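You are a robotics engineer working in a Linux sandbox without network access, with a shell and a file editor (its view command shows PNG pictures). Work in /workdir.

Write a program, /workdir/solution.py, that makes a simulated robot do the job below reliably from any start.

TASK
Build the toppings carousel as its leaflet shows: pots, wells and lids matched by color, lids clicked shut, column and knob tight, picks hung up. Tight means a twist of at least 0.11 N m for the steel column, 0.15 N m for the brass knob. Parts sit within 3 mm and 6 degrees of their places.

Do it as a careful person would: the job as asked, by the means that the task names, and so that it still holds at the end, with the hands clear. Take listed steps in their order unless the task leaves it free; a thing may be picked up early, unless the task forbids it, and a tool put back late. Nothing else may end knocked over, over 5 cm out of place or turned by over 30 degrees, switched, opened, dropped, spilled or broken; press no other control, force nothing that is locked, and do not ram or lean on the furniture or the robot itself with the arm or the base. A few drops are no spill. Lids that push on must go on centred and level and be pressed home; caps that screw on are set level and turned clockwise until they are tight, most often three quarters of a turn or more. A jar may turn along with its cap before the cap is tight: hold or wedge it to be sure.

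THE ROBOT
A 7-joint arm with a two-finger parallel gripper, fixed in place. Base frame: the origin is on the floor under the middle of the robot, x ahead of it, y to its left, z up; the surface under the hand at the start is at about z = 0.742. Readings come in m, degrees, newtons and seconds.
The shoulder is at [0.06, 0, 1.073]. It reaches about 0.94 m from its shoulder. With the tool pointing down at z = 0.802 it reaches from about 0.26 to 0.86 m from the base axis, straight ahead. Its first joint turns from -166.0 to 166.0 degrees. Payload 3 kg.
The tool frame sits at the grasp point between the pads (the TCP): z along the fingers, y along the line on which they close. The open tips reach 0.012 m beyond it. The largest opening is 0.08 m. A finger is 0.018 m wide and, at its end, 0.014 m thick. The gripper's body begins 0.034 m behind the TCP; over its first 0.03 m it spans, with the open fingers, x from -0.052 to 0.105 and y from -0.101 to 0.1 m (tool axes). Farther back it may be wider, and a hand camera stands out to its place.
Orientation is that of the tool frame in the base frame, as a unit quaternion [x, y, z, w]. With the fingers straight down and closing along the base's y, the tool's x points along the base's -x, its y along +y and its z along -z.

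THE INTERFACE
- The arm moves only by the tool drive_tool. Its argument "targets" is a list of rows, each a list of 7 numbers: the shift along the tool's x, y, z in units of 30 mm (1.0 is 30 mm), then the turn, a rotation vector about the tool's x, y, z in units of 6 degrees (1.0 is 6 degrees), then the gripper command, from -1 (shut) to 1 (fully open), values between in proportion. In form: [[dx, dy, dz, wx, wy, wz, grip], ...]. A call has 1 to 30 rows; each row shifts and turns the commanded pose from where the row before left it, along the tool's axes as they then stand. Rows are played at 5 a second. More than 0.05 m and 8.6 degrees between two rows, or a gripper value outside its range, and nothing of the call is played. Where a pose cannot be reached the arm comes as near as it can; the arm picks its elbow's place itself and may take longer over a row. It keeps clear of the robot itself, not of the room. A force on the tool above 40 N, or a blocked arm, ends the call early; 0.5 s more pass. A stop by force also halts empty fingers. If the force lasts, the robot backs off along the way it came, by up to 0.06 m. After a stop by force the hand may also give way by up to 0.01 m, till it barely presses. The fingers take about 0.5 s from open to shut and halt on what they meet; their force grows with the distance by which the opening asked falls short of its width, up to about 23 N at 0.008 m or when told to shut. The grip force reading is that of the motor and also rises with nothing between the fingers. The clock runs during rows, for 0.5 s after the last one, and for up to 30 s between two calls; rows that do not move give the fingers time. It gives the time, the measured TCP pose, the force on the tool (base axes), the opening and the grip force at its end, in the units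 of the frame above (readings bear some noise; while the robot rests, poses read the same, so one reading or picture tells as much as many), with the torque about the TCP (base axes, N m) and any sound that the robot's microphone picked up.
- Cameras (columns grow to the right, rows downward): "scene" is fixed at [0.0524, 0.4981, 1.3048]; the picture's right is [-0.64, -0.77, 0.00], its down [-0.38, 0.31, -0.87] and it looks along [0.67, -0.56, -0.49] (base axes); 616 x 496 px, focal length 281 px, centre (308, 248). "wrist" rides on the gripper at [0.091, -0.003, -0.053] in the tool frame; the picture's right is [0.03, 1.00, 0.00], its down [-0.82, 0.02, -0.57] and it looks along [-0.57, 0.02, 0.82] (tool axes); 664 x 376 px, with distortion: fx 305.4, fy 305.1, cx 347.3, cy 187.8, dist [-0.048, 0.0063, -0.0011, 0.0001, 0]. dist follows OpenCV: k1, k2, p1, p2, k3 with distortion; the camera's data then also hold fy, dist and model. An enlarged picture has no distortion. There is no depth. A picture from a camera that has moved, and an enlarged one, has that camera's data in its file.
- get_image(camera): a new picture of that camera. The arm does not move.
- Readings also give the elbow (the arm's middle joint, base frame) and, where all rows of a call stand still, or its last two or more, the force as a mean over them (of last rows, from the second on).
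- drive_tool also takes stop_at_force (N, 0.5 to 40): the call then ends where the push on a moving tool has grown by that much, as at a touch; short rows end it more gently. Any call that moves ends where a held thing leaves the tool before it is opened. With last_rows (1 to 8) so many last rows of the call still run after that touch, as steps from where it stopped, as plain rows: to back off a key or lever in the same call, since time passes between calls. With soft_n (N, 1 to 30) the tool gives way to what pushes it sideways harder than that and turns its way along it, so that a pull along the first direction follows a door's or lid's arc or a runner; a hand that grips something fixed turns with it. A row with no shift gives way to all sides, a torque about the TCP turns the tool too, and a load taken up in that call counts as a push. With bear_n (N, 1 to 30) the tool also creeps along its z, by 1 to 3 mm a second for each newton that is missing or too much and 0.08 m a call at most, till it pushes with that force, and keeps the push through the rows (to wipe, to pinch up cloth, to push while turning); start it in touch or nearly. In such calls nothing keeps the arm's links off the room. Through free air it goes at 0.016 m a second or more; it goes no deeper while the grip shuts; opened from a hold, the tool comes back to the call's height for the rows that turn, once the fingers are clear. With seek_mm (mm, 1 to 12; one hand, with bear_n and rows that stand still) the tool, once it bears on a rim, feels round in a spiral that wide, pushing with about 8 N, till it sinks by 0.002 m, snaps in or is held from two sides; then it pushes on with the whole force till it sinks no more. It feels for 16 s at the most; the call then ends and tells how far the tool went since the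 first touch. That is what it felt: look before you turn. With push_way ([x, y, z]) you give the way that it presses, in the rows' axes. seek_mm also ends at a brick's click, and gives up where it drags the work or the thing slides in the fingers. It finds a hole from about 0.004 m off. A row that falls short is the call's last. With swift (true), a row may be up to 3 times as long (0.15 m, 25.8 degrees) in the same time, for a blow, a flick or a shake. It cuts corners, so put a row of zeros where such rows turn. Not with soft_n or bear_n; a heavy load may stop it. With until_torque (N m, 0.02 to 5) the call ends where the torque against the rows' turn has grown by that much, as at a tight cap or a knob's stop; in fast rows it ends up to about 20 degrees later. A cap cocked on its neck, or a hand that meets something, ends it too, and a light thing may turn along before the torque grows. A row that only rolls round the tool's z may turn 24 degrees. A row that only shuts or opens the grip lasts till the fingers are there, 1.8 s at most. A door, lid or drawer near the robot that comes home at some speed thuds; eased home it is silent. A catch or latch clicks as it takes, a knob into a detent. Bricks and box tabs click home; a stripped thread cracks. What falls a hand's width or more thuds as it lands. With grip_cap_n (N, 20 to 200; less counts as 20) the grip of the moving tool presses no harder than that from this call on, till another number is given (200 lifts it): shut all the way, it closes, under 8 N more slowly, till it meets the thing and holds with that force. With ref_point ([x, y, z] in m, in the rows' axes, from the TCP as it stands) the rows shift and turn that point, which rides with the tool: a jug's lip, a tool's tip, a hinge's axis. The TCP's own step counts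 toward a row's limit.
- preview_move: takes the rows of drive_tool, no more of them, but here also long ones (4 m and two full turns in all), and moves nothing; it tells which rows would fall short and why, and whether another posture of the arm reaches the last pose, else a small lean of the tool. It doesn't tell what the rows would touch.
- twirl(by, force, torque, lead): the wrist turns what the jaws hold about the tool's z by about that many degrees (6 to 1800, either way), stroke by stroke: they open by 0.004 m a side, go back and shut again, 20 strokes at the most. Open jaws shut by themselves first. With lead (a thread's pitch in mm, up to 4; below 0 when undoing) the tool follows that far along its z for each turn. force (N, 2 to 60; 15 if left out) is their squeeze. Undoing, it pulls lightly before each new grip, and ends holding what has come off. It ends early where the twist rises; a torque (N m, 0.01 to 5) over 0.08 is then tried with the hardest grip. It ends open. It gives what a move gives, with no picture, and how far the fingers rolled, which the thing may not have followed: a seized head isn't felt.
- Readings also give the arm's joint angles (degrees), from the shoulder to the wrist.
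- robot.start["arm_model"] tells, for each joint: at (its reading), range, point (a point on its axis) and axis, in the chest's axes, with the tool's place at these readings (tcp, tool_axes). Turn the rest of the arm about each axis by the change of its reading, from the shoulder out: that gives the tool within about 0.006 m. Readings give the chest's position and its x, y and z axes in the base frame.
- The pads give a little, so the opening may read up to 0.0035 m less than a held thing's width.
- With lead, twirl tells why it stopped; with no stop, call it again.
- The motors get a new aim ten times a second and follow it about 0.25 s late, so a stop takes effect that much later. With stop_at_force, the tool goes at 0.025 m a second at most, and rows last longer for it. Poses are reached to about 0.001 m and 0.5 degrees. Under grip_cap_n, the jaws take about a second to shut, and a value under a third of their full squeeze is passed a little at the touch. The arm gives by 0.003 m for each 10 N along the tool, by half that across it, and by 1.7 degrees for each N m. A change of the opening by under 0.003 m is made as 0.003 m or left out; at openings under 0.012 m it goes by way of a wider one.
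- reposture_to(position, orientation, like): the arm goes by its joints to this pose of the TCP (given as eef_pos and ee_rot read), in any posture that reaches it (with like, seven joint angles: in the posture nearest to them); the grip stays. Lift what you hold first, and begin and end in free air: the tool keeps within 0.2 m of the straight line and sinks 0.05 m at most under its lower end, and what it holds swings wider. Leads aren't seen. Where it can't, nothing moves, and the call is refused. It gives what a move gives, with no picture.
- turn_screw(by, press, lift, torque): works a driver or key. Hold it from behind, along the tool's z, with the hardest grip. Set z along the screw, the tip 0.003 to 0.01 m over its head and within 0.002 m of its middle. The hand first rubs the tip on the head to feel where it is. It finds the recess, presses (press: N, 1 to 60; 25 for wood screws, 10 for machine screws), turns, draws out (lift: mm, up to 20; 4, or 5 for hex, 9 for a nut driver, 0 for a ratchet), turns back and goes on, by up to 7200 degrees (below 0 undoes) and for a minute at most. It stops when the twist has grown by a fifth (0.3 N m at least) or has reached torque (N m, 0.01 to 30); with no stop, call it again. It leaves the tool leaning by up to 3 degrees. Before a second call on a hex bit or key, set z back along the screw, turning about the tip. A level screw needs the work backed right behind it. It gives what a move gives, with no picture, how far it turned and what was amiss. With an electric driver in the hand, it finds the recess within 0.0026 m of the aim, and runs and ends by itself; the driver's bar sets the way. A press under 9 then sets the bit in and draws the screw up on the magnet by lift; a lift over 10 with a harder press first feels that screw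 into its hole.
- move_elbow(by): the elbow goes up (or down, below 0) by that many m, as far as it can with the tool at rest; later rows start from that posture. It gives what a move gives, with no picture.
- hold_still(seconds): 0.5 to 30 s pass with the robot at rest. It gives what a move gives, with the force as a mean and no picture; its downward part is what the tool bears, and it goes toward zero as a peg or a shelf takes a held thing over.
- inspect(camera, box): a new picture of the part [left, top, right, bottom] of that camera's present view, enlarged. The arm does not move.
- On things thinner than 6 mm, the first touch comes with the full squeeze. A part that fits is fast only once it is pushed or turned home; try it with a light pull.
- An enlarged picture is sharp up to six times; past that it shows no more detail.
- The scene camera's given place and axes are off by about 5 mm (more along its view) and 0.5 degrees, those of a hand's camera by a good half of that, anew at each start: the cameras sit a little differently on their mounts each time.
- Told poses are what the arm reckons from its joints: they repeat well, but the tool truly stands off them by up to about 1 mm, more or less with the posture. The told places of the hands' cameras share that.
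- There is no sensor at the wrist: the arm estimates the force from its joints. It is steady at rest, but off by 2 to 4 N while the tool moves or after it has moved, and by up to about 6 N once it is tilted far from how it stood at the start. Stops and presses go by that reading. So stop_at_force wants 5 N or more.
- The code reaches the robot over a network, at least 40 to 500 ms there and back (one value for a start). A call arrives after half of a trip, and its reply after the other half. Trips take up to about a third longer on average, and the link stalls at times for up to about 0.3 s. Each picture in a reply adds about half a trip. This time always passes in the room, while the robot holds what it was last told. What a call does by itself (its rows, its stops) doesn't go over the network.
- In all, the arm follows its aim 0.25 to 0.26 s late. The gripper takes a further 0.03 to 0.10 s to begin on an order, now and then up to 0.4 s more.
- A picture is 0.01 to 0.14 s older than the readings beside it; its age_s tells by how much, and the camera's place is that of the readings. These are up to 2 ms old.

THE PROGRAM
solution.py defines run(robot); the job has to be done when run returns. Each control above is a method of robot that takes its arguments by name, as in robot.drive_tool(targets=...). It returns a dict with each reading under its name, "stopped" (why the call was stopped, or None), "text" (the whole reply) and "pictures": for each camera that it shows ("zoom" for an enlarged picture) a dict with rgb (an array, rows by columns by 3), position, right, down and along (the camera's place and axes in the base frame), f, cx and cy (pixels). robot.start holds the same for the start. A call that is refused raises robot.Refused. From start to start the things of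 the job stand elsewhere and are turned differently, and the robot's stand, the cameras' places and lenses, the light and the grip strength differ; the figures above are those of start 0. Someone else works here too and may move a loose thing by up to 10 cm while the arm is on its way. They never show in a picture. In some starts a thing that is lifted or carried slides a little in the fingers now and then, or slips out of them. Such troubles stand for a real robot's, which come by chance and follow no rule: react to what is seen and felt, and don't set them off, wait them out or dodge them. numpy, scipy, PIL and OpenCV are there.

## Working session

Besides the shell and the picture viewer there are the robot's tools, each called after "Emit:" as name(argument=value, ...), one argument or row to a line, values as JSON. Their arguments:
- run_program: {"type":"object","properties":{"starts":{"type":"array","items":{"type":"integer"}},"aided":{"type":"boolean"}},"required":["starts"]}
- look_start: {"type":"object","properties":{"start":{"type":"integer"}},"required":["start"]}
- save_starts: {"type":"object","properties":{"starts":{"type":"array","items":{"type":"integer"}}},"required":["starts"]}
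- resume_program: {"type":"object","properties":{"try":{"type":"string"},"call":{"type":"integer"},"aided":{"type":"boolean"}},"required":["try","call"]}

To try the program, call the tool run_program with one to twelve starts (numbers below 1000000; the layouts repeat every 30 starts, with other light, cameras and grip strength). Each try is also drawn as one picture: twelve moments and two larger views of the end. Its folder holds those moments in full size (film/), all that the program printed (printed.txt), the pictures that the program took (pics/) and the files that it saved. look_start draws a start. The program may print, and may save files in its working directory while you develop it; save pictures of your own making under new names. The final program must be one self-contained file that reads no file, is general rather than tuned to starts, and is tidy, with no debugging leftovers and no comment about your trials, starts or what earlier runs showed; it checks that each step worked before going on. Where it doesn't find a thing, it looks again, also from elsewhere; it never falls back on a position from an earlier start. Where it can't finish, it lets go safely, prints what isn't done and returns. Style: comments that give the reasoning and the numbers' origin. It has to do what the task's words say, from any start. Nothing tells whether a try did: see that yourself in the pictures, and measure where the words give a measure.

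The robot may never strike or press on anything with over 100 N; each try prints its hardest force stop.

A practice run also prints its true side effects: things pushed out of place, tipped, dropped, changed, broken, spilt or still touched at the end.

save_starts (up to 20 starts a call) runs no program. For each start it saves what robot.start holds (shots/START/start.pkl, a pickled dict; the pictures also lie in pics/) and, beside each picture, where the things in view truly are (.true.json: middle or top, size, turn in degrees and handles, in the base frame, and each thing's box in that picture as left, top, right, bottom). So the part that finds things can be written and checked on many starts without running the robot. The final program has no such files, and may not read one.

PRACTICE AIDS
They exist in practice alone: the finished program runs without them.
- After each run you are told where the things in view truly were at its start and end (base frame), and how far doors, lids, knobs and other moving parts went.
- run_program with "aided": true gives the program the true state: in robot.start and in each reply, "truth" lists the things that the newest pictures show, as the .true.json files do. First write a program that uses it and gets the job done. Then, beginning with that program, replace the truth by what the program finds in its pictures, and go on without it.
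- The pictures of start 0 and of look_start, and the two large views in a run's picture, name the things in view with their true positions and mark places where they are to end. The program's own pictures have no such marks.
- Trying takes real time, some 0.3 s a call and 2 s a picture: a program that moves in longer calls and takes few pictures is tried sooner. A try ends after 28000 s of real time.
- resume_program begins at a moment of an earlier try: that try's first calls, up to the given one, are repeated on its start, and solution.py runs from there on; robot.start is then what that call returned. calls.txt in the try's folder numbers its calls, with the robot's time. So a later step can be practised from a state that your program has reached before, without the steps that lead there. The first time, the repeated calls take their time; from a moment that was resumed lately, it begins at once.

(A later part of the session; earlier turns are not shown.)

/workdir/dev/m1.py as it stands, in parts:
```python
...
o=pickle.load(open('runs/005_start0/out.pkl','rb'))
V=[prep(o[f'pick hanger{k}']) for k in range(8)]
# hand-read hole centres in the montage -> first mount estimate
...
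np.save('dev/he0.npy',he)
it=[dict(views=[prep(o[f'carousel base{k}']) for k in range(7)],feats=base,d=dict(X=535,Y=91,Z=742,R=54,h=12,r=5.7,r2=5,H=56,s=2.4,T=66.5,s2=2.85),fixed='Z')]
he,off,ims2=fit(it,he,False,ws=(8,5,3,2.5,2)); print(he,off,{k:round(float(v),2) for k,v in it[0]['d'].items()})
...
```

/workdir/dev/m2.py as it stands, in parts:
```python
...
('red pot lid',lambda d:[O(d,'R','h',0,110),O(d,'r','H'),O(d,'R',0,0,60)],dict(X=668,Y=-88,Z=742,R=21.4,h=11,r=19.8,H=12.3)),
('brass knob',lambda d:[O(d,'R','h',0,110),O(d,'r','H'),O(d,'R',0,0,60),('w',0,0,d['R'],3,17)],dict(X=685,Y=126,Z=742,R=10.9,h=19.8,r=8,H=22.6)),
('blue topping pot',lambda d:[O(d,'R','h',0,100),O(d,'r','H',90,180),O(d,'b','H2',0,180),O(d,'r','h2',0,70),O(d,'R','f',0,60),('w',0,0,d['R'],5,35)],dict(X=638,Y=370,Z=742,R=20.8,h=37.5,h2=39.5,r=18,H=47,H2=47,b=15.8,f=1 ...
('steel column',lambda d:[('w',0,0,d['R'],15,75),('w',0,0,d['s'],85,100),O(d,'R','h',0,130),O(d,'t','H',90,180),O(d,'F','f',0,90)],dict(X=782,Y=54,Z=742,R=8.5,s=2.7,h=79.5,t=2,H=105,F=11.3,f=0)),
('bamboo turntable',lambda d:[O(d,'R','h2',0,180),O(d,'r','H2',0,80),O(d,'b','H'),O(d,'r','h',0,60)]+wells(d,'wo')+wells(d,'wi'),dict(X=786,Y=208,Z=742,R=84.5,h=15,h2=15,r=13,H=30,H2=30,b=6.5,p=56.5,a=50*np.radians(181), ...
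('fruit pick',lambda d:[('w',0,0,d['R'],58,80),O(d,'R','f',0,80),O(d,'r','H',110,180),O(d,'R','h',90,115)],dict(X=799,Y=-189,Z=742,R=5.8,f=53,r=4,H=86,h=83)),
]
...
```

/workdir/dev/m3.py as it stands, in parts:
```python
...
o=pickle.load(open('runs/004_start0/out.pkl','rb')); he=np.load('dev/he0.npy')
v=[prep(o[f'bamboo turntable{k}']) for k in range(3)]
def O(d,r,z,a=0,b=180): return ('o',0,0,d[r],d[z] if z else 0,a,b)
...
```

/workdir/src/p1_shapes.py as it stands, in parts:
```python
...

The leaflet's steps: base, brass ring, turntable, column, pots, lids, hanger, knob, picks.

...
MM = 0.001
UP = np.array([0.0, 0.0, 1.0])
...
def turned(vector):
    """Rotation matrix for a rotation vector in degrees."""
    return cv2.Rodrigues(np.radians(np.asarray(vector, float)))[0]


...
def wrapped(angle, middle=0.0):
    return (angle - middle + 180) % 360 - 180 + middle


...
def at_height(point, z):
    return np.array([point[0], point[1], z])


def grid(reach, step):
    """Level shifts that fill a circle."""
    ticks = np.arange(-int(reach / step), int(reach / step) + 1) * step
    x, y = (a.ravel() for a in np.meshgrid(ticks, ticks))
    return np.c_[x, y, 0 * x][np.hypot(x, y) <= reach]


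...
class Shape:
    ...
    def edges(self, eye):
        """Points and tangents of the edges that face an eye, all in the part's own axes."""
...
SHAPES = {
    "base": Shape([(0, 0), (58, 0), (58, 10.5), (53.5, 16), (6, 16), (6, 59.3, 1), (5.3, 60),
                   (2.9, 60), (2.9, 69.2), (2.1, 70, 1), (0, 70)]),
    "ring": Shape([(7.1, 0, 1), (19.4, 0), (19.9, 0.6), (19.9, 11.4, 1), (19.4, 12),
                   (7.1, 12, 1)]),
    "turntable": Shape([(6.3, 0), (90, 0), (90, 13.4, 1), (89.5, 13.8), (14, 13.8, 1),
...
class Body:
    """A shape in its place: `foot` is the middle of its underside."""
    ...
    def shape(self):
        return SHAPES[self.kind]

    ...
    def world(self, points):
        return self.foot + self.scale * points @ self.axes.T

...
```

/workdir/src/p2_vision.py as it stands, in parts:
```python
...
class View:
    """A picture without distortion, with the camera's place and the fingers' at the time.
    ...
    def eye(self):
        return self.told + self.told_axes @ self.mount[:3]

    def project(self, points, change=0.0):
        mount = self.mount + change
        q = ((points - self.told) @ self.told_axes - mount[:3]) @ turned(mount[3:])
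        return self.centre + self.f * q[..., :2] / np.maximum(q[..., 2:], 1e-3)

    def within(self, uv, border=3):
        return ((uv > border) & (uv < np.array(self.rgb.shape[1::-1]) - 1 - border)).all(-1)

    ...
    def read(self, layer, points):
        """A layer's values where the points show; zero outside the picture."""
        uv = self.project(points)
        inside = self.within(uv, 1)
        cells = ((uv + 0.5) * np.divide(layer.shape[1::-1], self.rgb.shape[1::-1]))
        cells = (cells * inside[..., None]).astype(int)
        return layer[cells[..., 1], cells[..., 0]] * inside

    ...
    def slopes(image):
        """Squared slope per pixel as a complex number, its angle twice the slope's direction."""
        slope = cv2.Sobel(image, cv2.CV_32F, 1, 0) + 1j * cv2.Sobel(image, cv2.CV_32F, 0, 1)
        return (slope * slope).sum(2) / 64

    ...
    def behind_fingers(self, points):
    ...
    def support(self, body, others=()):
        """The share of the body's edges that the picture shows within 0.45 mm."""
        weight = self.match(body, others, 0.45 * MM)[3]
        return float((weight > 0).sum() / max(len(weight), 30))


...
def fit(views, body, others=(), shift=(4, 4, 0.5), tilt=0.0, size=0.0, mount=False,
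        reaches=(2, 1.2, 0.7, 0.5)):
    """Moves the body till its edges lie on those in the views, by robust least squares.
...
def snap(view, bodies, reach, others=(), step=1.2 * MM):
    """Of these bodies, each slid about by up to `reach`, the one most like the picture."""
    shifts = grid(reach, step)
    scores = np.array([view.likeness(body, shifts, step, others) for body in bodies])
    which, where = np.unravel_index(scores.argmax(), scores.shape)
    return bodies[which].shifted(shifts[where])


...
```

View /tmp/a.png

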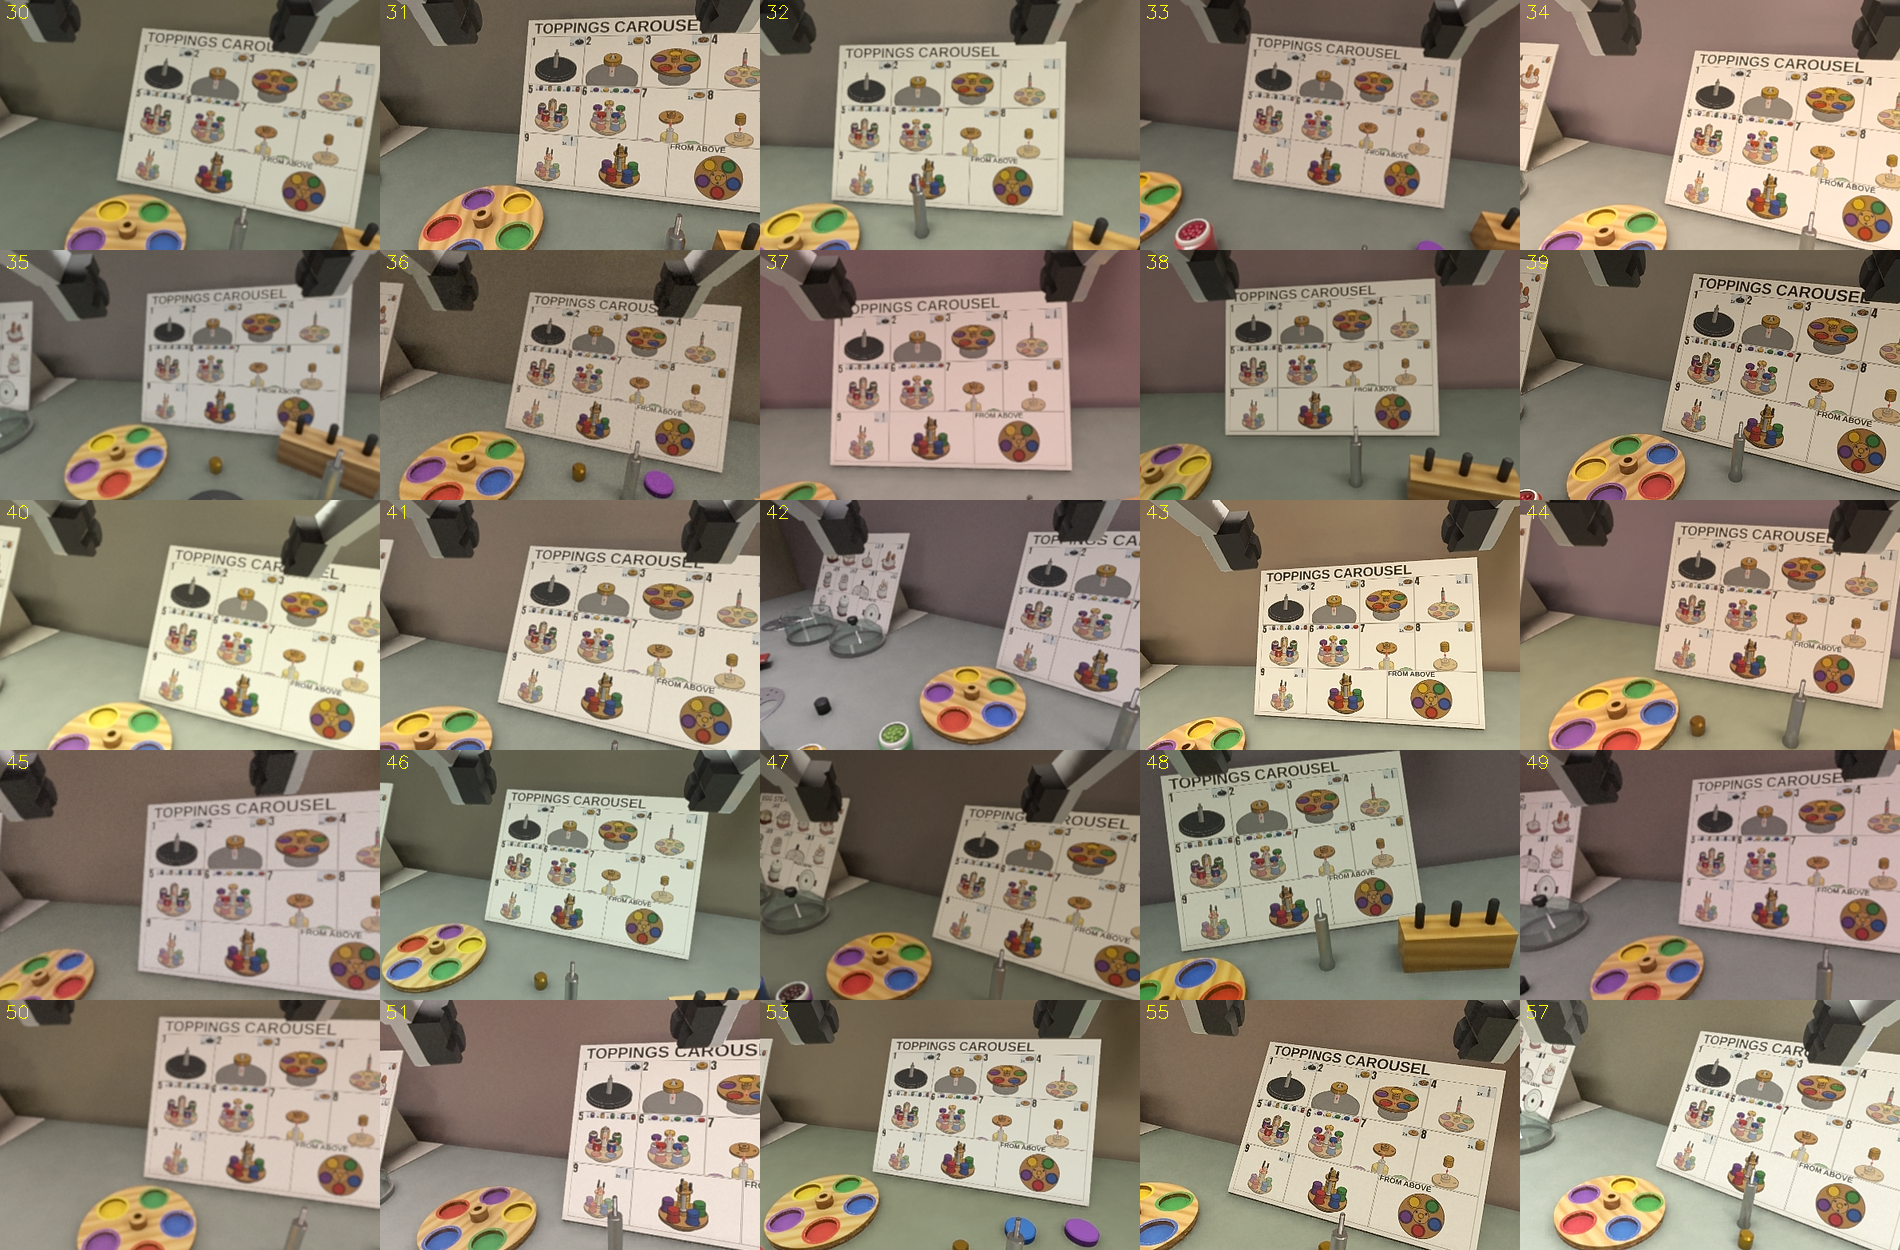

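View /tmp/b.png

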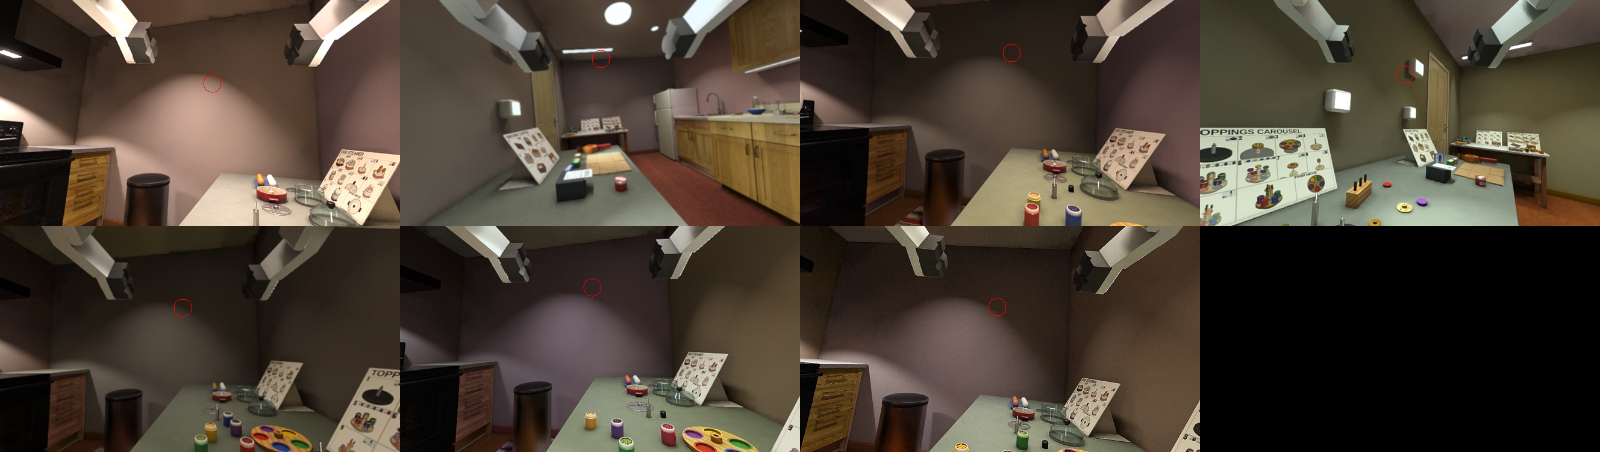

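```bash
cd /workdir && cat > dev/h.py <<'E'
"""offline harness"""
import glob,pickle,time,sys
for f in sorted(glob.glob('/workdir/src/p*.py')): exec(compile(open(f).read(),f,'exec'))
np.set_printoptions(precision=2,suppress=True,linewidth=170)
KIND={'carousel base':'base','brass ring':'ring','bamboo turntable':'turntable','pick hanger':'hanger','fruit pick':'pick','steel column':'column','brass knob':'knob'}
def truth_bodies(T):
    tt=[t for t in T if t['name']=='bamboo turntable'][0]; s=tt['size'][0]/.18
    out={};B=[t for t in T if t['name']=='carousel base'][0]; zs=[]
    for t in T:
        n=t['name']; k=KIND.get(n); name=k
        if n.endswith('topping pot'): k='pot'; name=n.split()[0]+' pot'
        if n.endswith('pot lid'): k='lid'; name=n.split()[0]+' lid'
        if not k: continue
        if k=='column' and max(t['size'])<.095: continue
        if k=='pick': name='pick %d'%sum(q.startswith('pick') for q in out)
        ax=turned(UP*(t['yaw']-90)); out[name]=Body(k,np.array(t['centre'])-UP*SHAPES[k].height*s/2,ax,s)
        if k!='pick': zs.append(out[name].foot[2])
    return out,s,np.median(zs)
def load(n):
    o=pickle.load(open(f'/workdir/data/s{n}.pkl','rb')); mount=np.zeros(6)
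    V={k:View(p,mount,p['hand']) for k,p in o.items() if isinstance(p,dict) and 'hand' in p}
    return o,V,mount,*truth_bodies(o['truth'])
ALL=[int(f[-6:-4]) for f in sorted(glob.glob('/workdir/data/s*.pkl'))]
def draw(v,bodies,others=(),col=(0,255,0),k=1):
    im=cv2.resize((255*(v.rgb/255.)**.75).astype(np.uint8),None,fx=k,fy=k)
    for b in bodies:
        for p in v.edges(b,others)[1]:
            if abs(p).max()<1e4: cv2.circle(im,tuple(int(x) for x in ((p+.5)*k-.5)*16),10,col,-1,cv2.LINE_AA,4)
    return np.ascontiguousarray(im[::-1,::-1])
def sheet(ims,cols,size,names=None,f='/tmp/a.png'):
    o=[]
    for i,im in enumerate(ims):
        k=min(size[0]/im.shape[1],size[1]/im.shape[0]); im=cv2.resize(im,None,fx=k,fy=k,interpolation=cv2.INTER_AREA); c=np.zeros((size[1],size[0],3),np.uint8); im=im[:size[1],:size[0]]; c[:im.shape[0],:im.shape[1]]=im
        if names: cv2.putText(c,str(names[i]),(3,12),0,.42,(255,255,0),1)
        o.append(c)
    while len(o)%cols: o.append(o[0]*0)
    cv2.imwrite(f,np.vstack([np.hstack(o[i:i+cols]) for i in range(0,len(o),cols)])[:,:,::-1])
E
cat > /tmp/c.py <<'E'
exec(open('/workdir/dev/h.py').read())
ims=[];names=[]
for n in ALL:
    o,V,mount,T,s,z=load(n); t=time.time()
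    vs=[V[f'cal{k}'] for k in range(6)]
    b=Body('base',at_height(T['base'].foot+[.003,-.003,0],.742),np.eye(3),1.0)
    # per-view snap + fit, then joint
    b=snap(vs[0],[replace(b,scale=q) for q in np.arange(.86,1.15,.02)],.012,step=1.5*MM)
    b=fit(vs[:1],b,size=.05)
    for k in range(2,7):
        b=fit(vs[:k],b,shift=(8,8,8),size=.05,mount=True,reaches=(9,6,4,2.5))
    b=fit(vs,b,shift=(8,8,8),size=.05,mount=True,reaches=(2,1.2,.7,.5,.5))
    print(n,(b.foot-at_height(T['base'].foot,z))*1000,'%.3f %.3f'%(b.scale,s),mount*[1000,1000,1000,1,1,1],np.array([v.support(b) for v in vs]),'%.1fs'%(time.time()-t))
    if n in (30,35,45,57): ims+=[draw(v,[b]) for v in vs]
sheet(ims,6,(300,300))
E
python3 /tmp/c.py
```

```text
30 [-0.5  -0.16  0.83] 0.928 0.939 [ 0.98  0.97  3.69 -0.35 -0.19  0.06] [0.9  0.87 0.64 0.83 0.73 0.87] 0.5s
31 [0.43 0.09 1.08] 0.961 0.961 [ 0.22  0.66  7.65  0.12 -0.48  0.06] [0.81 0.92 0.78 0.72 0.79 0.9 ] 0.5s
32 [0.42 0.49 0.77] 1.036 1.033 [-1.36 -1.33  4.14 -0.18 -0.23 -0.21] [0.86 0.94 0.78 0.7  0.76 0.89] 0.5s
33 [ 0.32 -0.22  0.64] 1.011 1.017 [ 1.72  0.63  4.28 -0.03 -0.05 -0.41] [0.93 0.91 0.67 0.71 0.68 0.88] 0.5s
34 [-0.64 -0.17 -0.07] 0.993 0.978 [ 1.22 -2.5   4.08 -0.09  0.03  0.2 ] [0.83 0.88 0.84 0.82 0.82 0.86] 0.5s
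35 [ 1.11 -0.55  0.57] 1.049 1.022 [-0.8   0.64  0.25 -0.79  0.25 -0.16] [0.85 0.86 0.69 0.8  0.72 0.92] 0.5s
36 [-0.98 -0.    0.2 ] 1.022 1.011 [-0.17  0.26 -8.2   0.16  0.15  0.08] [0.85 0.92 0.78 0.65 0.72 0.9 ] 0.5s
37 [ 0.87 -0.51  1.56] 0.946 0.956 [ 3.23 -1.64  1.59 -0.01 -0.5   0.23] [0.89 0.95 0.69 0.71 0.78 0.88] 0.5s
38 [-0.27 -0.11  1.06] 0.958 0.944 [ 0.03 -3.24 -2.86 -0.14  0.31 -0.34] [0.92 0.86 0.74 0.72 0.73 0.85] 0.5s
39 [-0.32  0.59  1.5 ] 0.914 0.922 [ 0.98  1.69  3.3   0.05  0.4  -0.03] [0.94 0.91 0.85 0.76 0.76 0.9 ] 0.5s
40 [-0.17  1.05 -0.28] 0.961 0.950 [ 1.13 -3.38 -2.07 -0.52 -0.17  0.63] [0.82 0.91 0.75 0.82 0.69 0.9 ] 0.5s
41 [0.13 0.47 1.43] 1.004 0.994 [ 1.71 -2.11  1.47  0.26  0.    0.28] [0.86 0.9  0.85 0.62 0.83 0.84] 0.5s
42 [-0.01 -0.56  0.93] 1.038 1.039 [-1.1   3.32  1.77  0.03 -0.07  0.12] [0.92 0.93 0.82 0.75 0.75 0.88] 0.5s
43 [-0.46  0.99 -0.16] 0.977 0.950 [-0.   -6.57 -0.3  -0.36  0.08  0.2 ] [0.82 0.81 0.82 0.83 0.84 0.82] 0.5s
44 [ 0.31 -0.31  0.15] 1.020 1.017 [ 1.41  0.94  3.97 -0.05 -0.31  0.15] [0.93 0.91 0.76 0.74 0.71 0.88] 0.5s
45 [-0.51  0.18 -0.13] 0.955 0.944 [-1.41 -1.79  0.01 -0.48 -0.07  0.17] [0.87 0.9  0.73 0.89 0.73 0.88] 0.5s
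46 [ 0.73  1.84 -0.52] 0.938 0.917 [ 2.65 -3.01 -5.53 -0.37  0.04  0.22] [0.86 0.96 0.77 0.85 0.82 0.9 ] 0.5s
47 [-0.26 -0.07  1.17] 1.030 1.022 [ 0.42 -3.63 -4.91 -0.13 -0.15 -0.13] [0.9  0.92 0.79 0.56 0.77 0.87] 0.5s
48 [-0.37  0.35  0.53] 1.041 1.033 [-2.57 -3.54  5.36 -0.21 -0.33  0.7 ] [0.93 0.9  0.8  0.71 0.89 0.87] 0.5s
49 [0.01 0.11 1.58] 0.946 0.950 [-1.25 -2.01  4.96 -0.35  0.22 -0.33] [0.9  0.94 0.81 0.7  0.77 0.86] 0.5s
50 [-0.42 -0.02  0.26] 0.918 0.917 [ 0.12 -2.4   6.87 -0.08  0.45 -0.35] [0.82 0.9  0.73 0.73 0.65 0.85] 0.6s
51 [-0.1   0.06  0.36] 1.022 1.017 [ 0.97 -1.65  4.07  0.   -0.01  0.24] [0.85 0.9  0.85 0.76 0.81 0.87] 0.5s
53 [-0.33 -0.13  0.88] 0.997 1.000 [-3.73 -4.93  4.23 -0.02 -0.03  0.01] [0.95 0.9  0.75 0.75 0.83 0.91] 0.5s
55 [ 0.31 -0.9  -0.57] 1.053 1.028 [ 2.04 -6.45  0.16 -0.44  0.23 -0.13] [0.86 0.9  0.91 0.85 0.87 0.84] 0.6s
57 [ 0.1  -0.42 -0.15] 0.942 0.928 [ 1.39 -1.57 -0.65 -0.1  -0.43  0.45] [0.87 0.9  0.81 0.69 0.78 0.87] 0.5s
```

View /tmp/a.png

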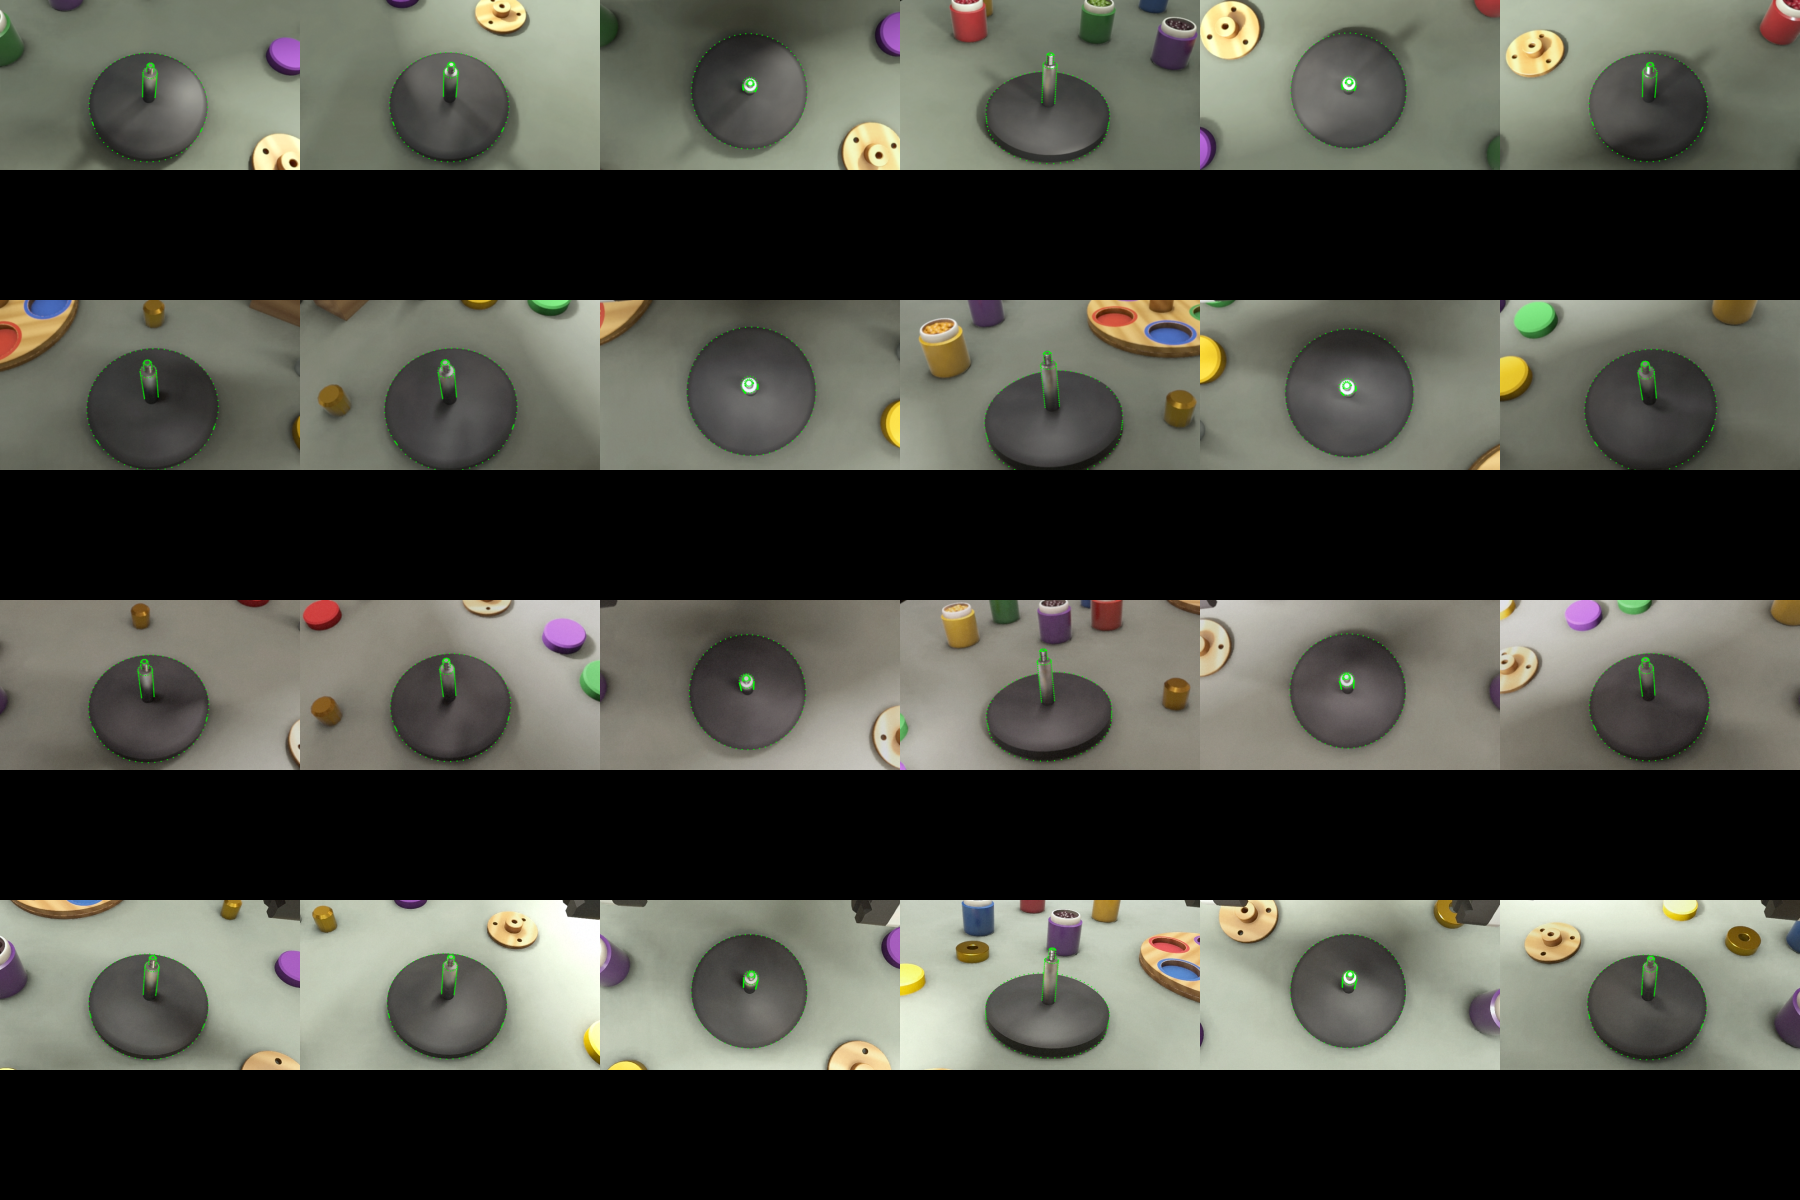

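```bash
cd /workdir && cat > /tmp/c.py <<'E'
exec(open('/workdir/dev/h.py').read())
res={}
for n in ALL:
    o,V,mount,T,s,z=load(n); t=time.time()
    vs=[V[f'cal{k}'] for k in range(6)]
    b=Body('base',at_height(T['base'].foot+[.003,-.003,0],.742),np.eye(3),1.0)
    b=snap(vs[0],[replace(b,scale=q) for q in np.arange(.86,1.15,.02)],.012,step=1.5*MM)
    b=fit(vs[:1],b,size=.05)
    for k in range(2,7):
        b=fit(vs[:k],b,shift=(8,8,8),size=.05,mount=True,reaches=(9,6,4,2.5))
    b=fit(vs,b,shift=(8,8,8),size=.05,mount=True,reaches=(2,1.2,.7,.5,.5)); s1=b.scale
    vs+=[V[k] for k in V if k[0] in 'wf']
    for _ in range(2): b=fit(vs,b,shift=(8,8,8),size=.05,mount=True,reaches=(2,1.2,.7,.5,.5))
    sz={t['name']:t['size'] for t in o['truth']}
    print(n,(b.foot-at_height(T['base'].foot,z))*1000,'%.3f %.3f | %.3f'%(s1,b.scale,s),np.array(sz['carousel base'])/[.116,.116,.07],mount*[1000,1000,1000,1,1,1])
    res[n]=(mount.copy(),b.foot,b.scale)
pickle.dump(res,open('data/cal.pkl','wb'))
E
python3 /tmp/c.py
```

```text
30 [-0.52 -0.16  0.37] 0.928 0.945 | 0.939 [0.95 0.95 0.96] [ 0.22  2.29 -0.46 -0.06 -0.01 -0.16]
31 [0.43 0.1  0.63] 0.961 0.971 | 0.961 [0.97 0.97 0.99] [-0.02  1.12  5.23  0.24 -0.42  0.06]
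32 [0.4  0.5  0.98] 1.036 1.040 | 1.033 [1.04 1.04 1.06] [-1.77 -1.    2.89 -0.13 -0.13 -0.27]
33 [ 0.32 -0.25  0.04] 1.011 1.025 | 1.017 [1.03 1.03 1.04] [ 1.32  1.13  1.06  0.08  0.05 -0.43]
34 [-0.61 -0.16  0.58] 0.993 0.984 | 0.978 [0.99 0.99 1.  ] [ 1.33 -1.3   5.61  0.18 -0.    0.32]
35 [ 1.18 -0.52  1.5 ] 1.049 1.029 | 1.022 [1.03 1.03 1.04] [ 0.52  2.48  4.23 -0.39 -0.06  0.16]
36 [-0.96  0.02  0.27] 1.022 1.020 | 1.011 [1.03 1.03 1.03] [ 0.09  0.49 -7.94  0.22  0.09  0.11]
37 [ 0.85 -0.51  1.21] 0.946 0.961 | 0.956 [0.97 0.97 0.97] [ 1.59 -0.2  -2.37  0.31 -0.1  -0.22]
38 [-0.32 -0.07  1.06] 0.958 0.954 | 0.944 [0.96 0.96 0.97] [ 1.2  -2.95 -1.71 -0.06  0.05 -0.1 ]
39 [-0.32  0.6   1.04] 0.914 0.932 | 0.922 [0.93 0.93 0.94] [ 1.57  2.13 -1.27  0.12  0.26  0.2 ]
40 [-0.28  0.99 -0.4 ] 0.961 0.957 | 0.950 [0.96 0.96 0.97] [-1.02 -2.28 -1.11 -0.26  0.32  0.18]
41 [0.12 0.46 1.33] 1.004 1.005 | 0.994 [1.01 1.01 1.01] [ 1.91 -1.53  1.34  0.4  -0.04  0.37]
42 [-0.02 -0.58  0.52] 1.038 1.046 | 1.039 [1.05 1.05 1.06] [-1.49  4.   -0.07  0.2   0.02  0.06]
43 [-0.43  0.97 -0.25] 0.977 0.959 | 0.950 [0.96 0.96 0.97] [-0.   -5.19  4.36  0.    0.07  0.2 ]
44 [ 0.3  -0.3   0.13] 1.020 1.022 | 1.017 [1.03 1.03 1.03] [ 1.04  2.54  3.78  0.32 -0.22  0.09]
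45 [-0.48  0.21  0.06] 0.955 0.950 | 0.944 [0.96 0.96 0.96] [-1.1  -0.82  1.14 -0.27 -0.14  0.15]
46 [0.73 1.83 0.08] 0.938 0.924 | 0.917 [0.93 0.93 0.93] [ 2.64 -2.09 -2.27 -0.17  0.03  0.09]
47 [-0.26 -0.08  1.15] 1.030 1.032 | 1.022 [1.03 1.03 1.04] [-0.   -3.28 -5.36 -0.05 -0.05 -0.02]
48 [-0.38  0.36  0.29] 1.041 1.043 | 1.033 [1.04 1.04 1.06] [-2.99 -3.11  5.11 -0.09 -0.24  0.53]
49 [0.01 0.14 1.06] 0.946 0.957 | 0.950 [0.96 0.96 0.97] [-1.04 -0.8   2.31 -0.04  0.16 -0.26]
50 [-0.38 -0.02 -0.18] 0.918 0.922 | 0.917 [0.92 0.92 0.93] [ 1.3  -2.33  5.92 -0.04  0.18 -0.13]
51 [-0.1   0.06  0.3 ] 1.022 1.025 | 1.017 [1.03 1.03 1.04] [ 0.98 -1.43  3.33  0.05 -0.02  0.15]
53 [-0.3  -0.11  0.48] 0.997 1.006 | 1.000 [1.01 1.01 1.01] [-3.31 -4.14  2.32  0.19 -0.14  0.23]
55 [ 0.33 -0.87 -0.08] 1.053 1.039 | 1.028 [1.04 1.04 1.06] [ 2.44 -5.48  3.33 -0.21  0.13  0.03]
57 [ 0.08 -0.42  0.24] 0.942 0.936 | 0.928 [0.94 0.94 0.94] [ 0.32 -0.84  0.48  0.05 -0.18  0.12]
```

```bash
cd /workdir && cat >> dev/h.py <<'E'
def loadc(n):
    o,V,mount,T,s,z=load(n); m,foot,sc=pickle.load(open('/workdir/data/cal.pkl','rb'))[n]; mount[:]=m
    d=foot-at_height(T['base'].foot,z)
    T={k:replace(b,scale=sc,foot=at_height(b.foot+d,foot[2]+(5.5*MM*sc if b.kind=='pick' else 0))) for k,b in T.items()}
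    return o,V,T,sc,foot[2]
def sil(v,b):
    m=np.zeros(v.rgb.shape[:2],np.uint8); a=np.linspace(0,6.283,24); c=b.shape.corners
    for (r0,z0),(r1,z1) in zip(c,np.roll(c,-1,0)):
        p=np.vstack([np.c_[r*np.cos(a),r*np.sin(a),z+0*a] for r,z in((r0,z0),(r1,z1))])
        cv2.fillConvexPoly(m,cv2.convexHull(np.clip(v.project(b.world(p)),-2000,2000).round().astype(np.int32)),1)
    return m
E
cat > /tmp/c.py <<'E'
exec(open('/workdir/dev/h.py').read())
import collections
S=collections.defaultdict(list)
for n in ALL:
    o,V,T,s,z=loadc(n); tb=[]
    for k,v in V.items():
        if k[0] not in 'wfc' or k=='cam': continue
        p=T['base'].foot+grid(.2,.005); p=p[np.linalg.norm(p-T['base'].foot,axis=1)>.08]; p=p[v.within(v.project(p))]
        if len(p)<50: continue
        c=np.array([v.read(v.rgb[...,i],p) for i in range(3)]).T.astype(float)
        tb.append([np.median(c[:,0]/(c[:,1]+.1)),np.median(c[:,2]/(c[:,1]+.1)),np.median(c[:,1])])
    tb=np.array(tb); w=np.array([np.median(tb[:,0]),1,np.median(tb[:,1])])
    if n%3==0: print(n,w,tb.std(0)*[100,100,1],tb[:,2].astype(int))
    for k,v in V.items():
        if k[0] not in 'wf': continue
        for name,b in T.items():
            if not v.within(v.project(b.middle),25) or v.behind_fingers(b.middle+grid(.03,.01)).any(): continue
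            m=cv2.erode(sil(v,b),np.ones((3,3),np.uint8))>0
            if m.sum()<10: continue
            c=(v.rgb[m]/w).astype(np.float32); h=cv2.cvtColor(c[None]/255,cv2.COLOR_RGB2HSV)[0]
            hh=h[h[:,1]>=np.median(h[:,1])]
            ring=(cv2.dilate(m.astype(np.uint8),np.ones((21,21),np.uint8))>0)&~(cv2.dilate(m.astype(np.uint8),np.ones((9,9),np.uint8))>0)
            S[name.rstrip(' 012')].append((np.median(wrapped(hh[:,0],150)),np.median(h[:,1]),np.median(h[:,2])*255/np.median(v.rgb[ring][:,1])))
for k,a in S.items():
    a=np.array(a); print('%-11s'%k,len(a),'hue',np.percentile(a[:,0],[0,3,50,97,100]).round(),'sat',np.percentile(a[:,1],[0,3,50,97,100]),'val',np.percentile(a[:,2],[0,3,50,97,100]))
E
python3 /tmp/c.py
```

```text
30 [0.93 1.   0.83] [ 0.2   0.61 14.53] [ 83  97 130  83  92 106 119  99  95 109  88  78  80  98]
33 [1.03 1.   0.87] [ 0.35  0.32 11.47] [ 89 101 107  85 102 105 123 115 106 104  97  86  84 113]
36 [1.02 1.   0.85] [0.18 0.39 9.46] [ 93  99 114  99 121 100 104 119 119 125 109 106 105 102]
39 [1.03 1.   0.87] [ 0.31  0.39 14.6 ] [101 101 126  86 104 126 130 131 101 115 110  90  92 101]
42 [1.03 1.   0.96] [ 0.27  0.45 13.31] [129 128 142 116 150 137 161 141 139 144 126 116 113 140]
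45 [1.04 1.   0.89] [ 0.51  0.83 11.77] [ 84 104 114  92 112 116 120 122 104 124 112  98  92 107]
48 [0.91 1.   0.89] [ 0.77  0.87 21.85] [146 135 190 145 136 152 157 165 135 148 114 115 134 188]
51 [1.04 1.   0.94] [ 0.22  0.37 17.46] [124 117 131 122 168 147 170 153 142 156 153 123 119 136]
57 [0.95 1.   0.87] [ 0.27  0.66 16.02] [153 164 190 140 177 164 163 203 179 190 190 173 179 177]
base        131 hue [242. 258. 278. 299. 313.] sat [0.05 0.05 0.1  0.17 0.19] val [0.41 0.43 0.55 0.88 0.97]
ring        114 hue [ 31.  32.  42. 244. 252.] sat [0.07 0.1  0.72 0.91 0.98] val [0.7  0.74 1.31 2.57 2.92]
hanger      99 hue [ 24.  25.  32. 245. 245.] sat [0.06 0.08 0.39 0.69 0.72] val [1.04 1.1  1.51 1.96 2.08]
red pot     96 hue [-14. -10.   1.   9.  10.] sat [0.34 0.42 0.58 0.68 0.75] val [0.73 0.81 1.11 1.53 1.77]
blue pot    101 hue [222. 222. 231. 242. 243.] sat [0.26 0.3  0.41 0.49 0.52] val [0.58 0.65 0.84 1.14 1.25]
green pot   98 hue [ 75.  78.  86. 129. 131.] sat [0.2  0.23 0.35 0.44 0.46] val [0.51 0.56 0.98 1.34 1.56]
yellow pot  95 hue [25. 29. 35. 41. 42.] sat [0.45 0.48 0.62 0.74 0.75] val [0.91 0.99 1.46 2.34 2.4 ]
purple pot  115 hue [-16. -11. 276. 283. 284.] sat [0.18 0.18 0.28 0.38 0.48] val [0.46 0.48 0.62 0.92 1.14]
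pick        264 hue [20. 22. 27. 31. 32.] sat [0.24 0.37 0.56 0.7  0.88] val [0.19 0.21 0.28 0.5  0.68]
column      108 hue [ -0.  11.  31. 270. 287.] sat [0.02 0.03 0.07 0.13 0.17] val [0.53 0.55 0.68 0.91 0.99]
knob        147 hue [ 28.  32.  37.  42. 237.] sat [0.13 0.58 0.78 0.86 0.9 ] val [0.52 0.55 0.71 2.17 3.05]
red lid     100 hue [-10.  -9.   3.   9.  13.] sat [0.27 0.38 0.73 0.87 0.89] val [0.96 0.99 1.53 2.33 2.55]
blue lid    101 hue [213. 216. 222. 227. 227.] sat [0.54 0.59 0.76 0.83 0.84] val [1.19 1.24 1.67 2.21 2.25]
turntable   100 hue [27. 27. 31. 37. 46.] sat [0.45 0.49 0.56 0.71 0.72] val [1.29 1.37 1.7  2.23 2.34]
green lid   8 hue [121. 121. 126. 132. 132.] sat [0.48 0.48 0.58 0.62 0.62] val [1.   1.01 1.15 1.22 1.23]
```

```bash
cd /workdir && cat > /tmp/c.py <<'E'
exec(open('/workdir/dev/h.py').read())
ims=[]
def plain(v,white):
    rgb=cv2.GaussianBlur(v.rgb.astype(np.float32),(0,0),1.3)
    log=np.log(rgb/white+12)
    tint=np.ptp(log,axis=2)
    slope=np.sqrt(abs(View.slopes(log)))
    thr=.03+3*np.percentile(slope,30)
    ok=((tint<.075)|(rgb.max(2)>245))&(slope<thr)
    ok=cv2.morphologyEx(ok.astype(np.uint8),cv2.MORPH_OPEN,np.ones((5,5),np.uint8))
    n,lab,st,_=cv2.connectedComponentsWithStats(ok,connectivity=4)
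    big=st[:,4]>.02*ok.size; big[0]=False
    return big[lab],thr
for n in (36,57,45,34,48,35,42):
    o,V,T,s,z=loadc(n); v=V['wide1']
    p=T['base'].foot+grid(.15,.005); p=p[np.linalg.norm(p-T['base'].foot,axis=1)>.08]; p=p[v.within(v.project(p))]
    c=np.array([v.read(v.rgb[...,i],p) for i in range(3)]).T+.1; w=np.median(c/c[:,1:2],0).astype(np.float32)
    for k in ('wide1','wide3','wide5','wide6'):
        v=V[k]; m,thr=plain(v,w); im=(255*(v.rgb/255.)**.75).astype(np.uint8); im[m]=im[m]*[.3,1,1]; ims.append(im[::-1,::-1])
    print(n,thr)
sheet(ims,4,(420,238))
E
python3 /tmp/c.py
```

```text
36 0.057100713
57 0.046374705
45 0.050108507
34 0.04316082
48 0.04541878
35 0.048720986
42 0.045653626
```

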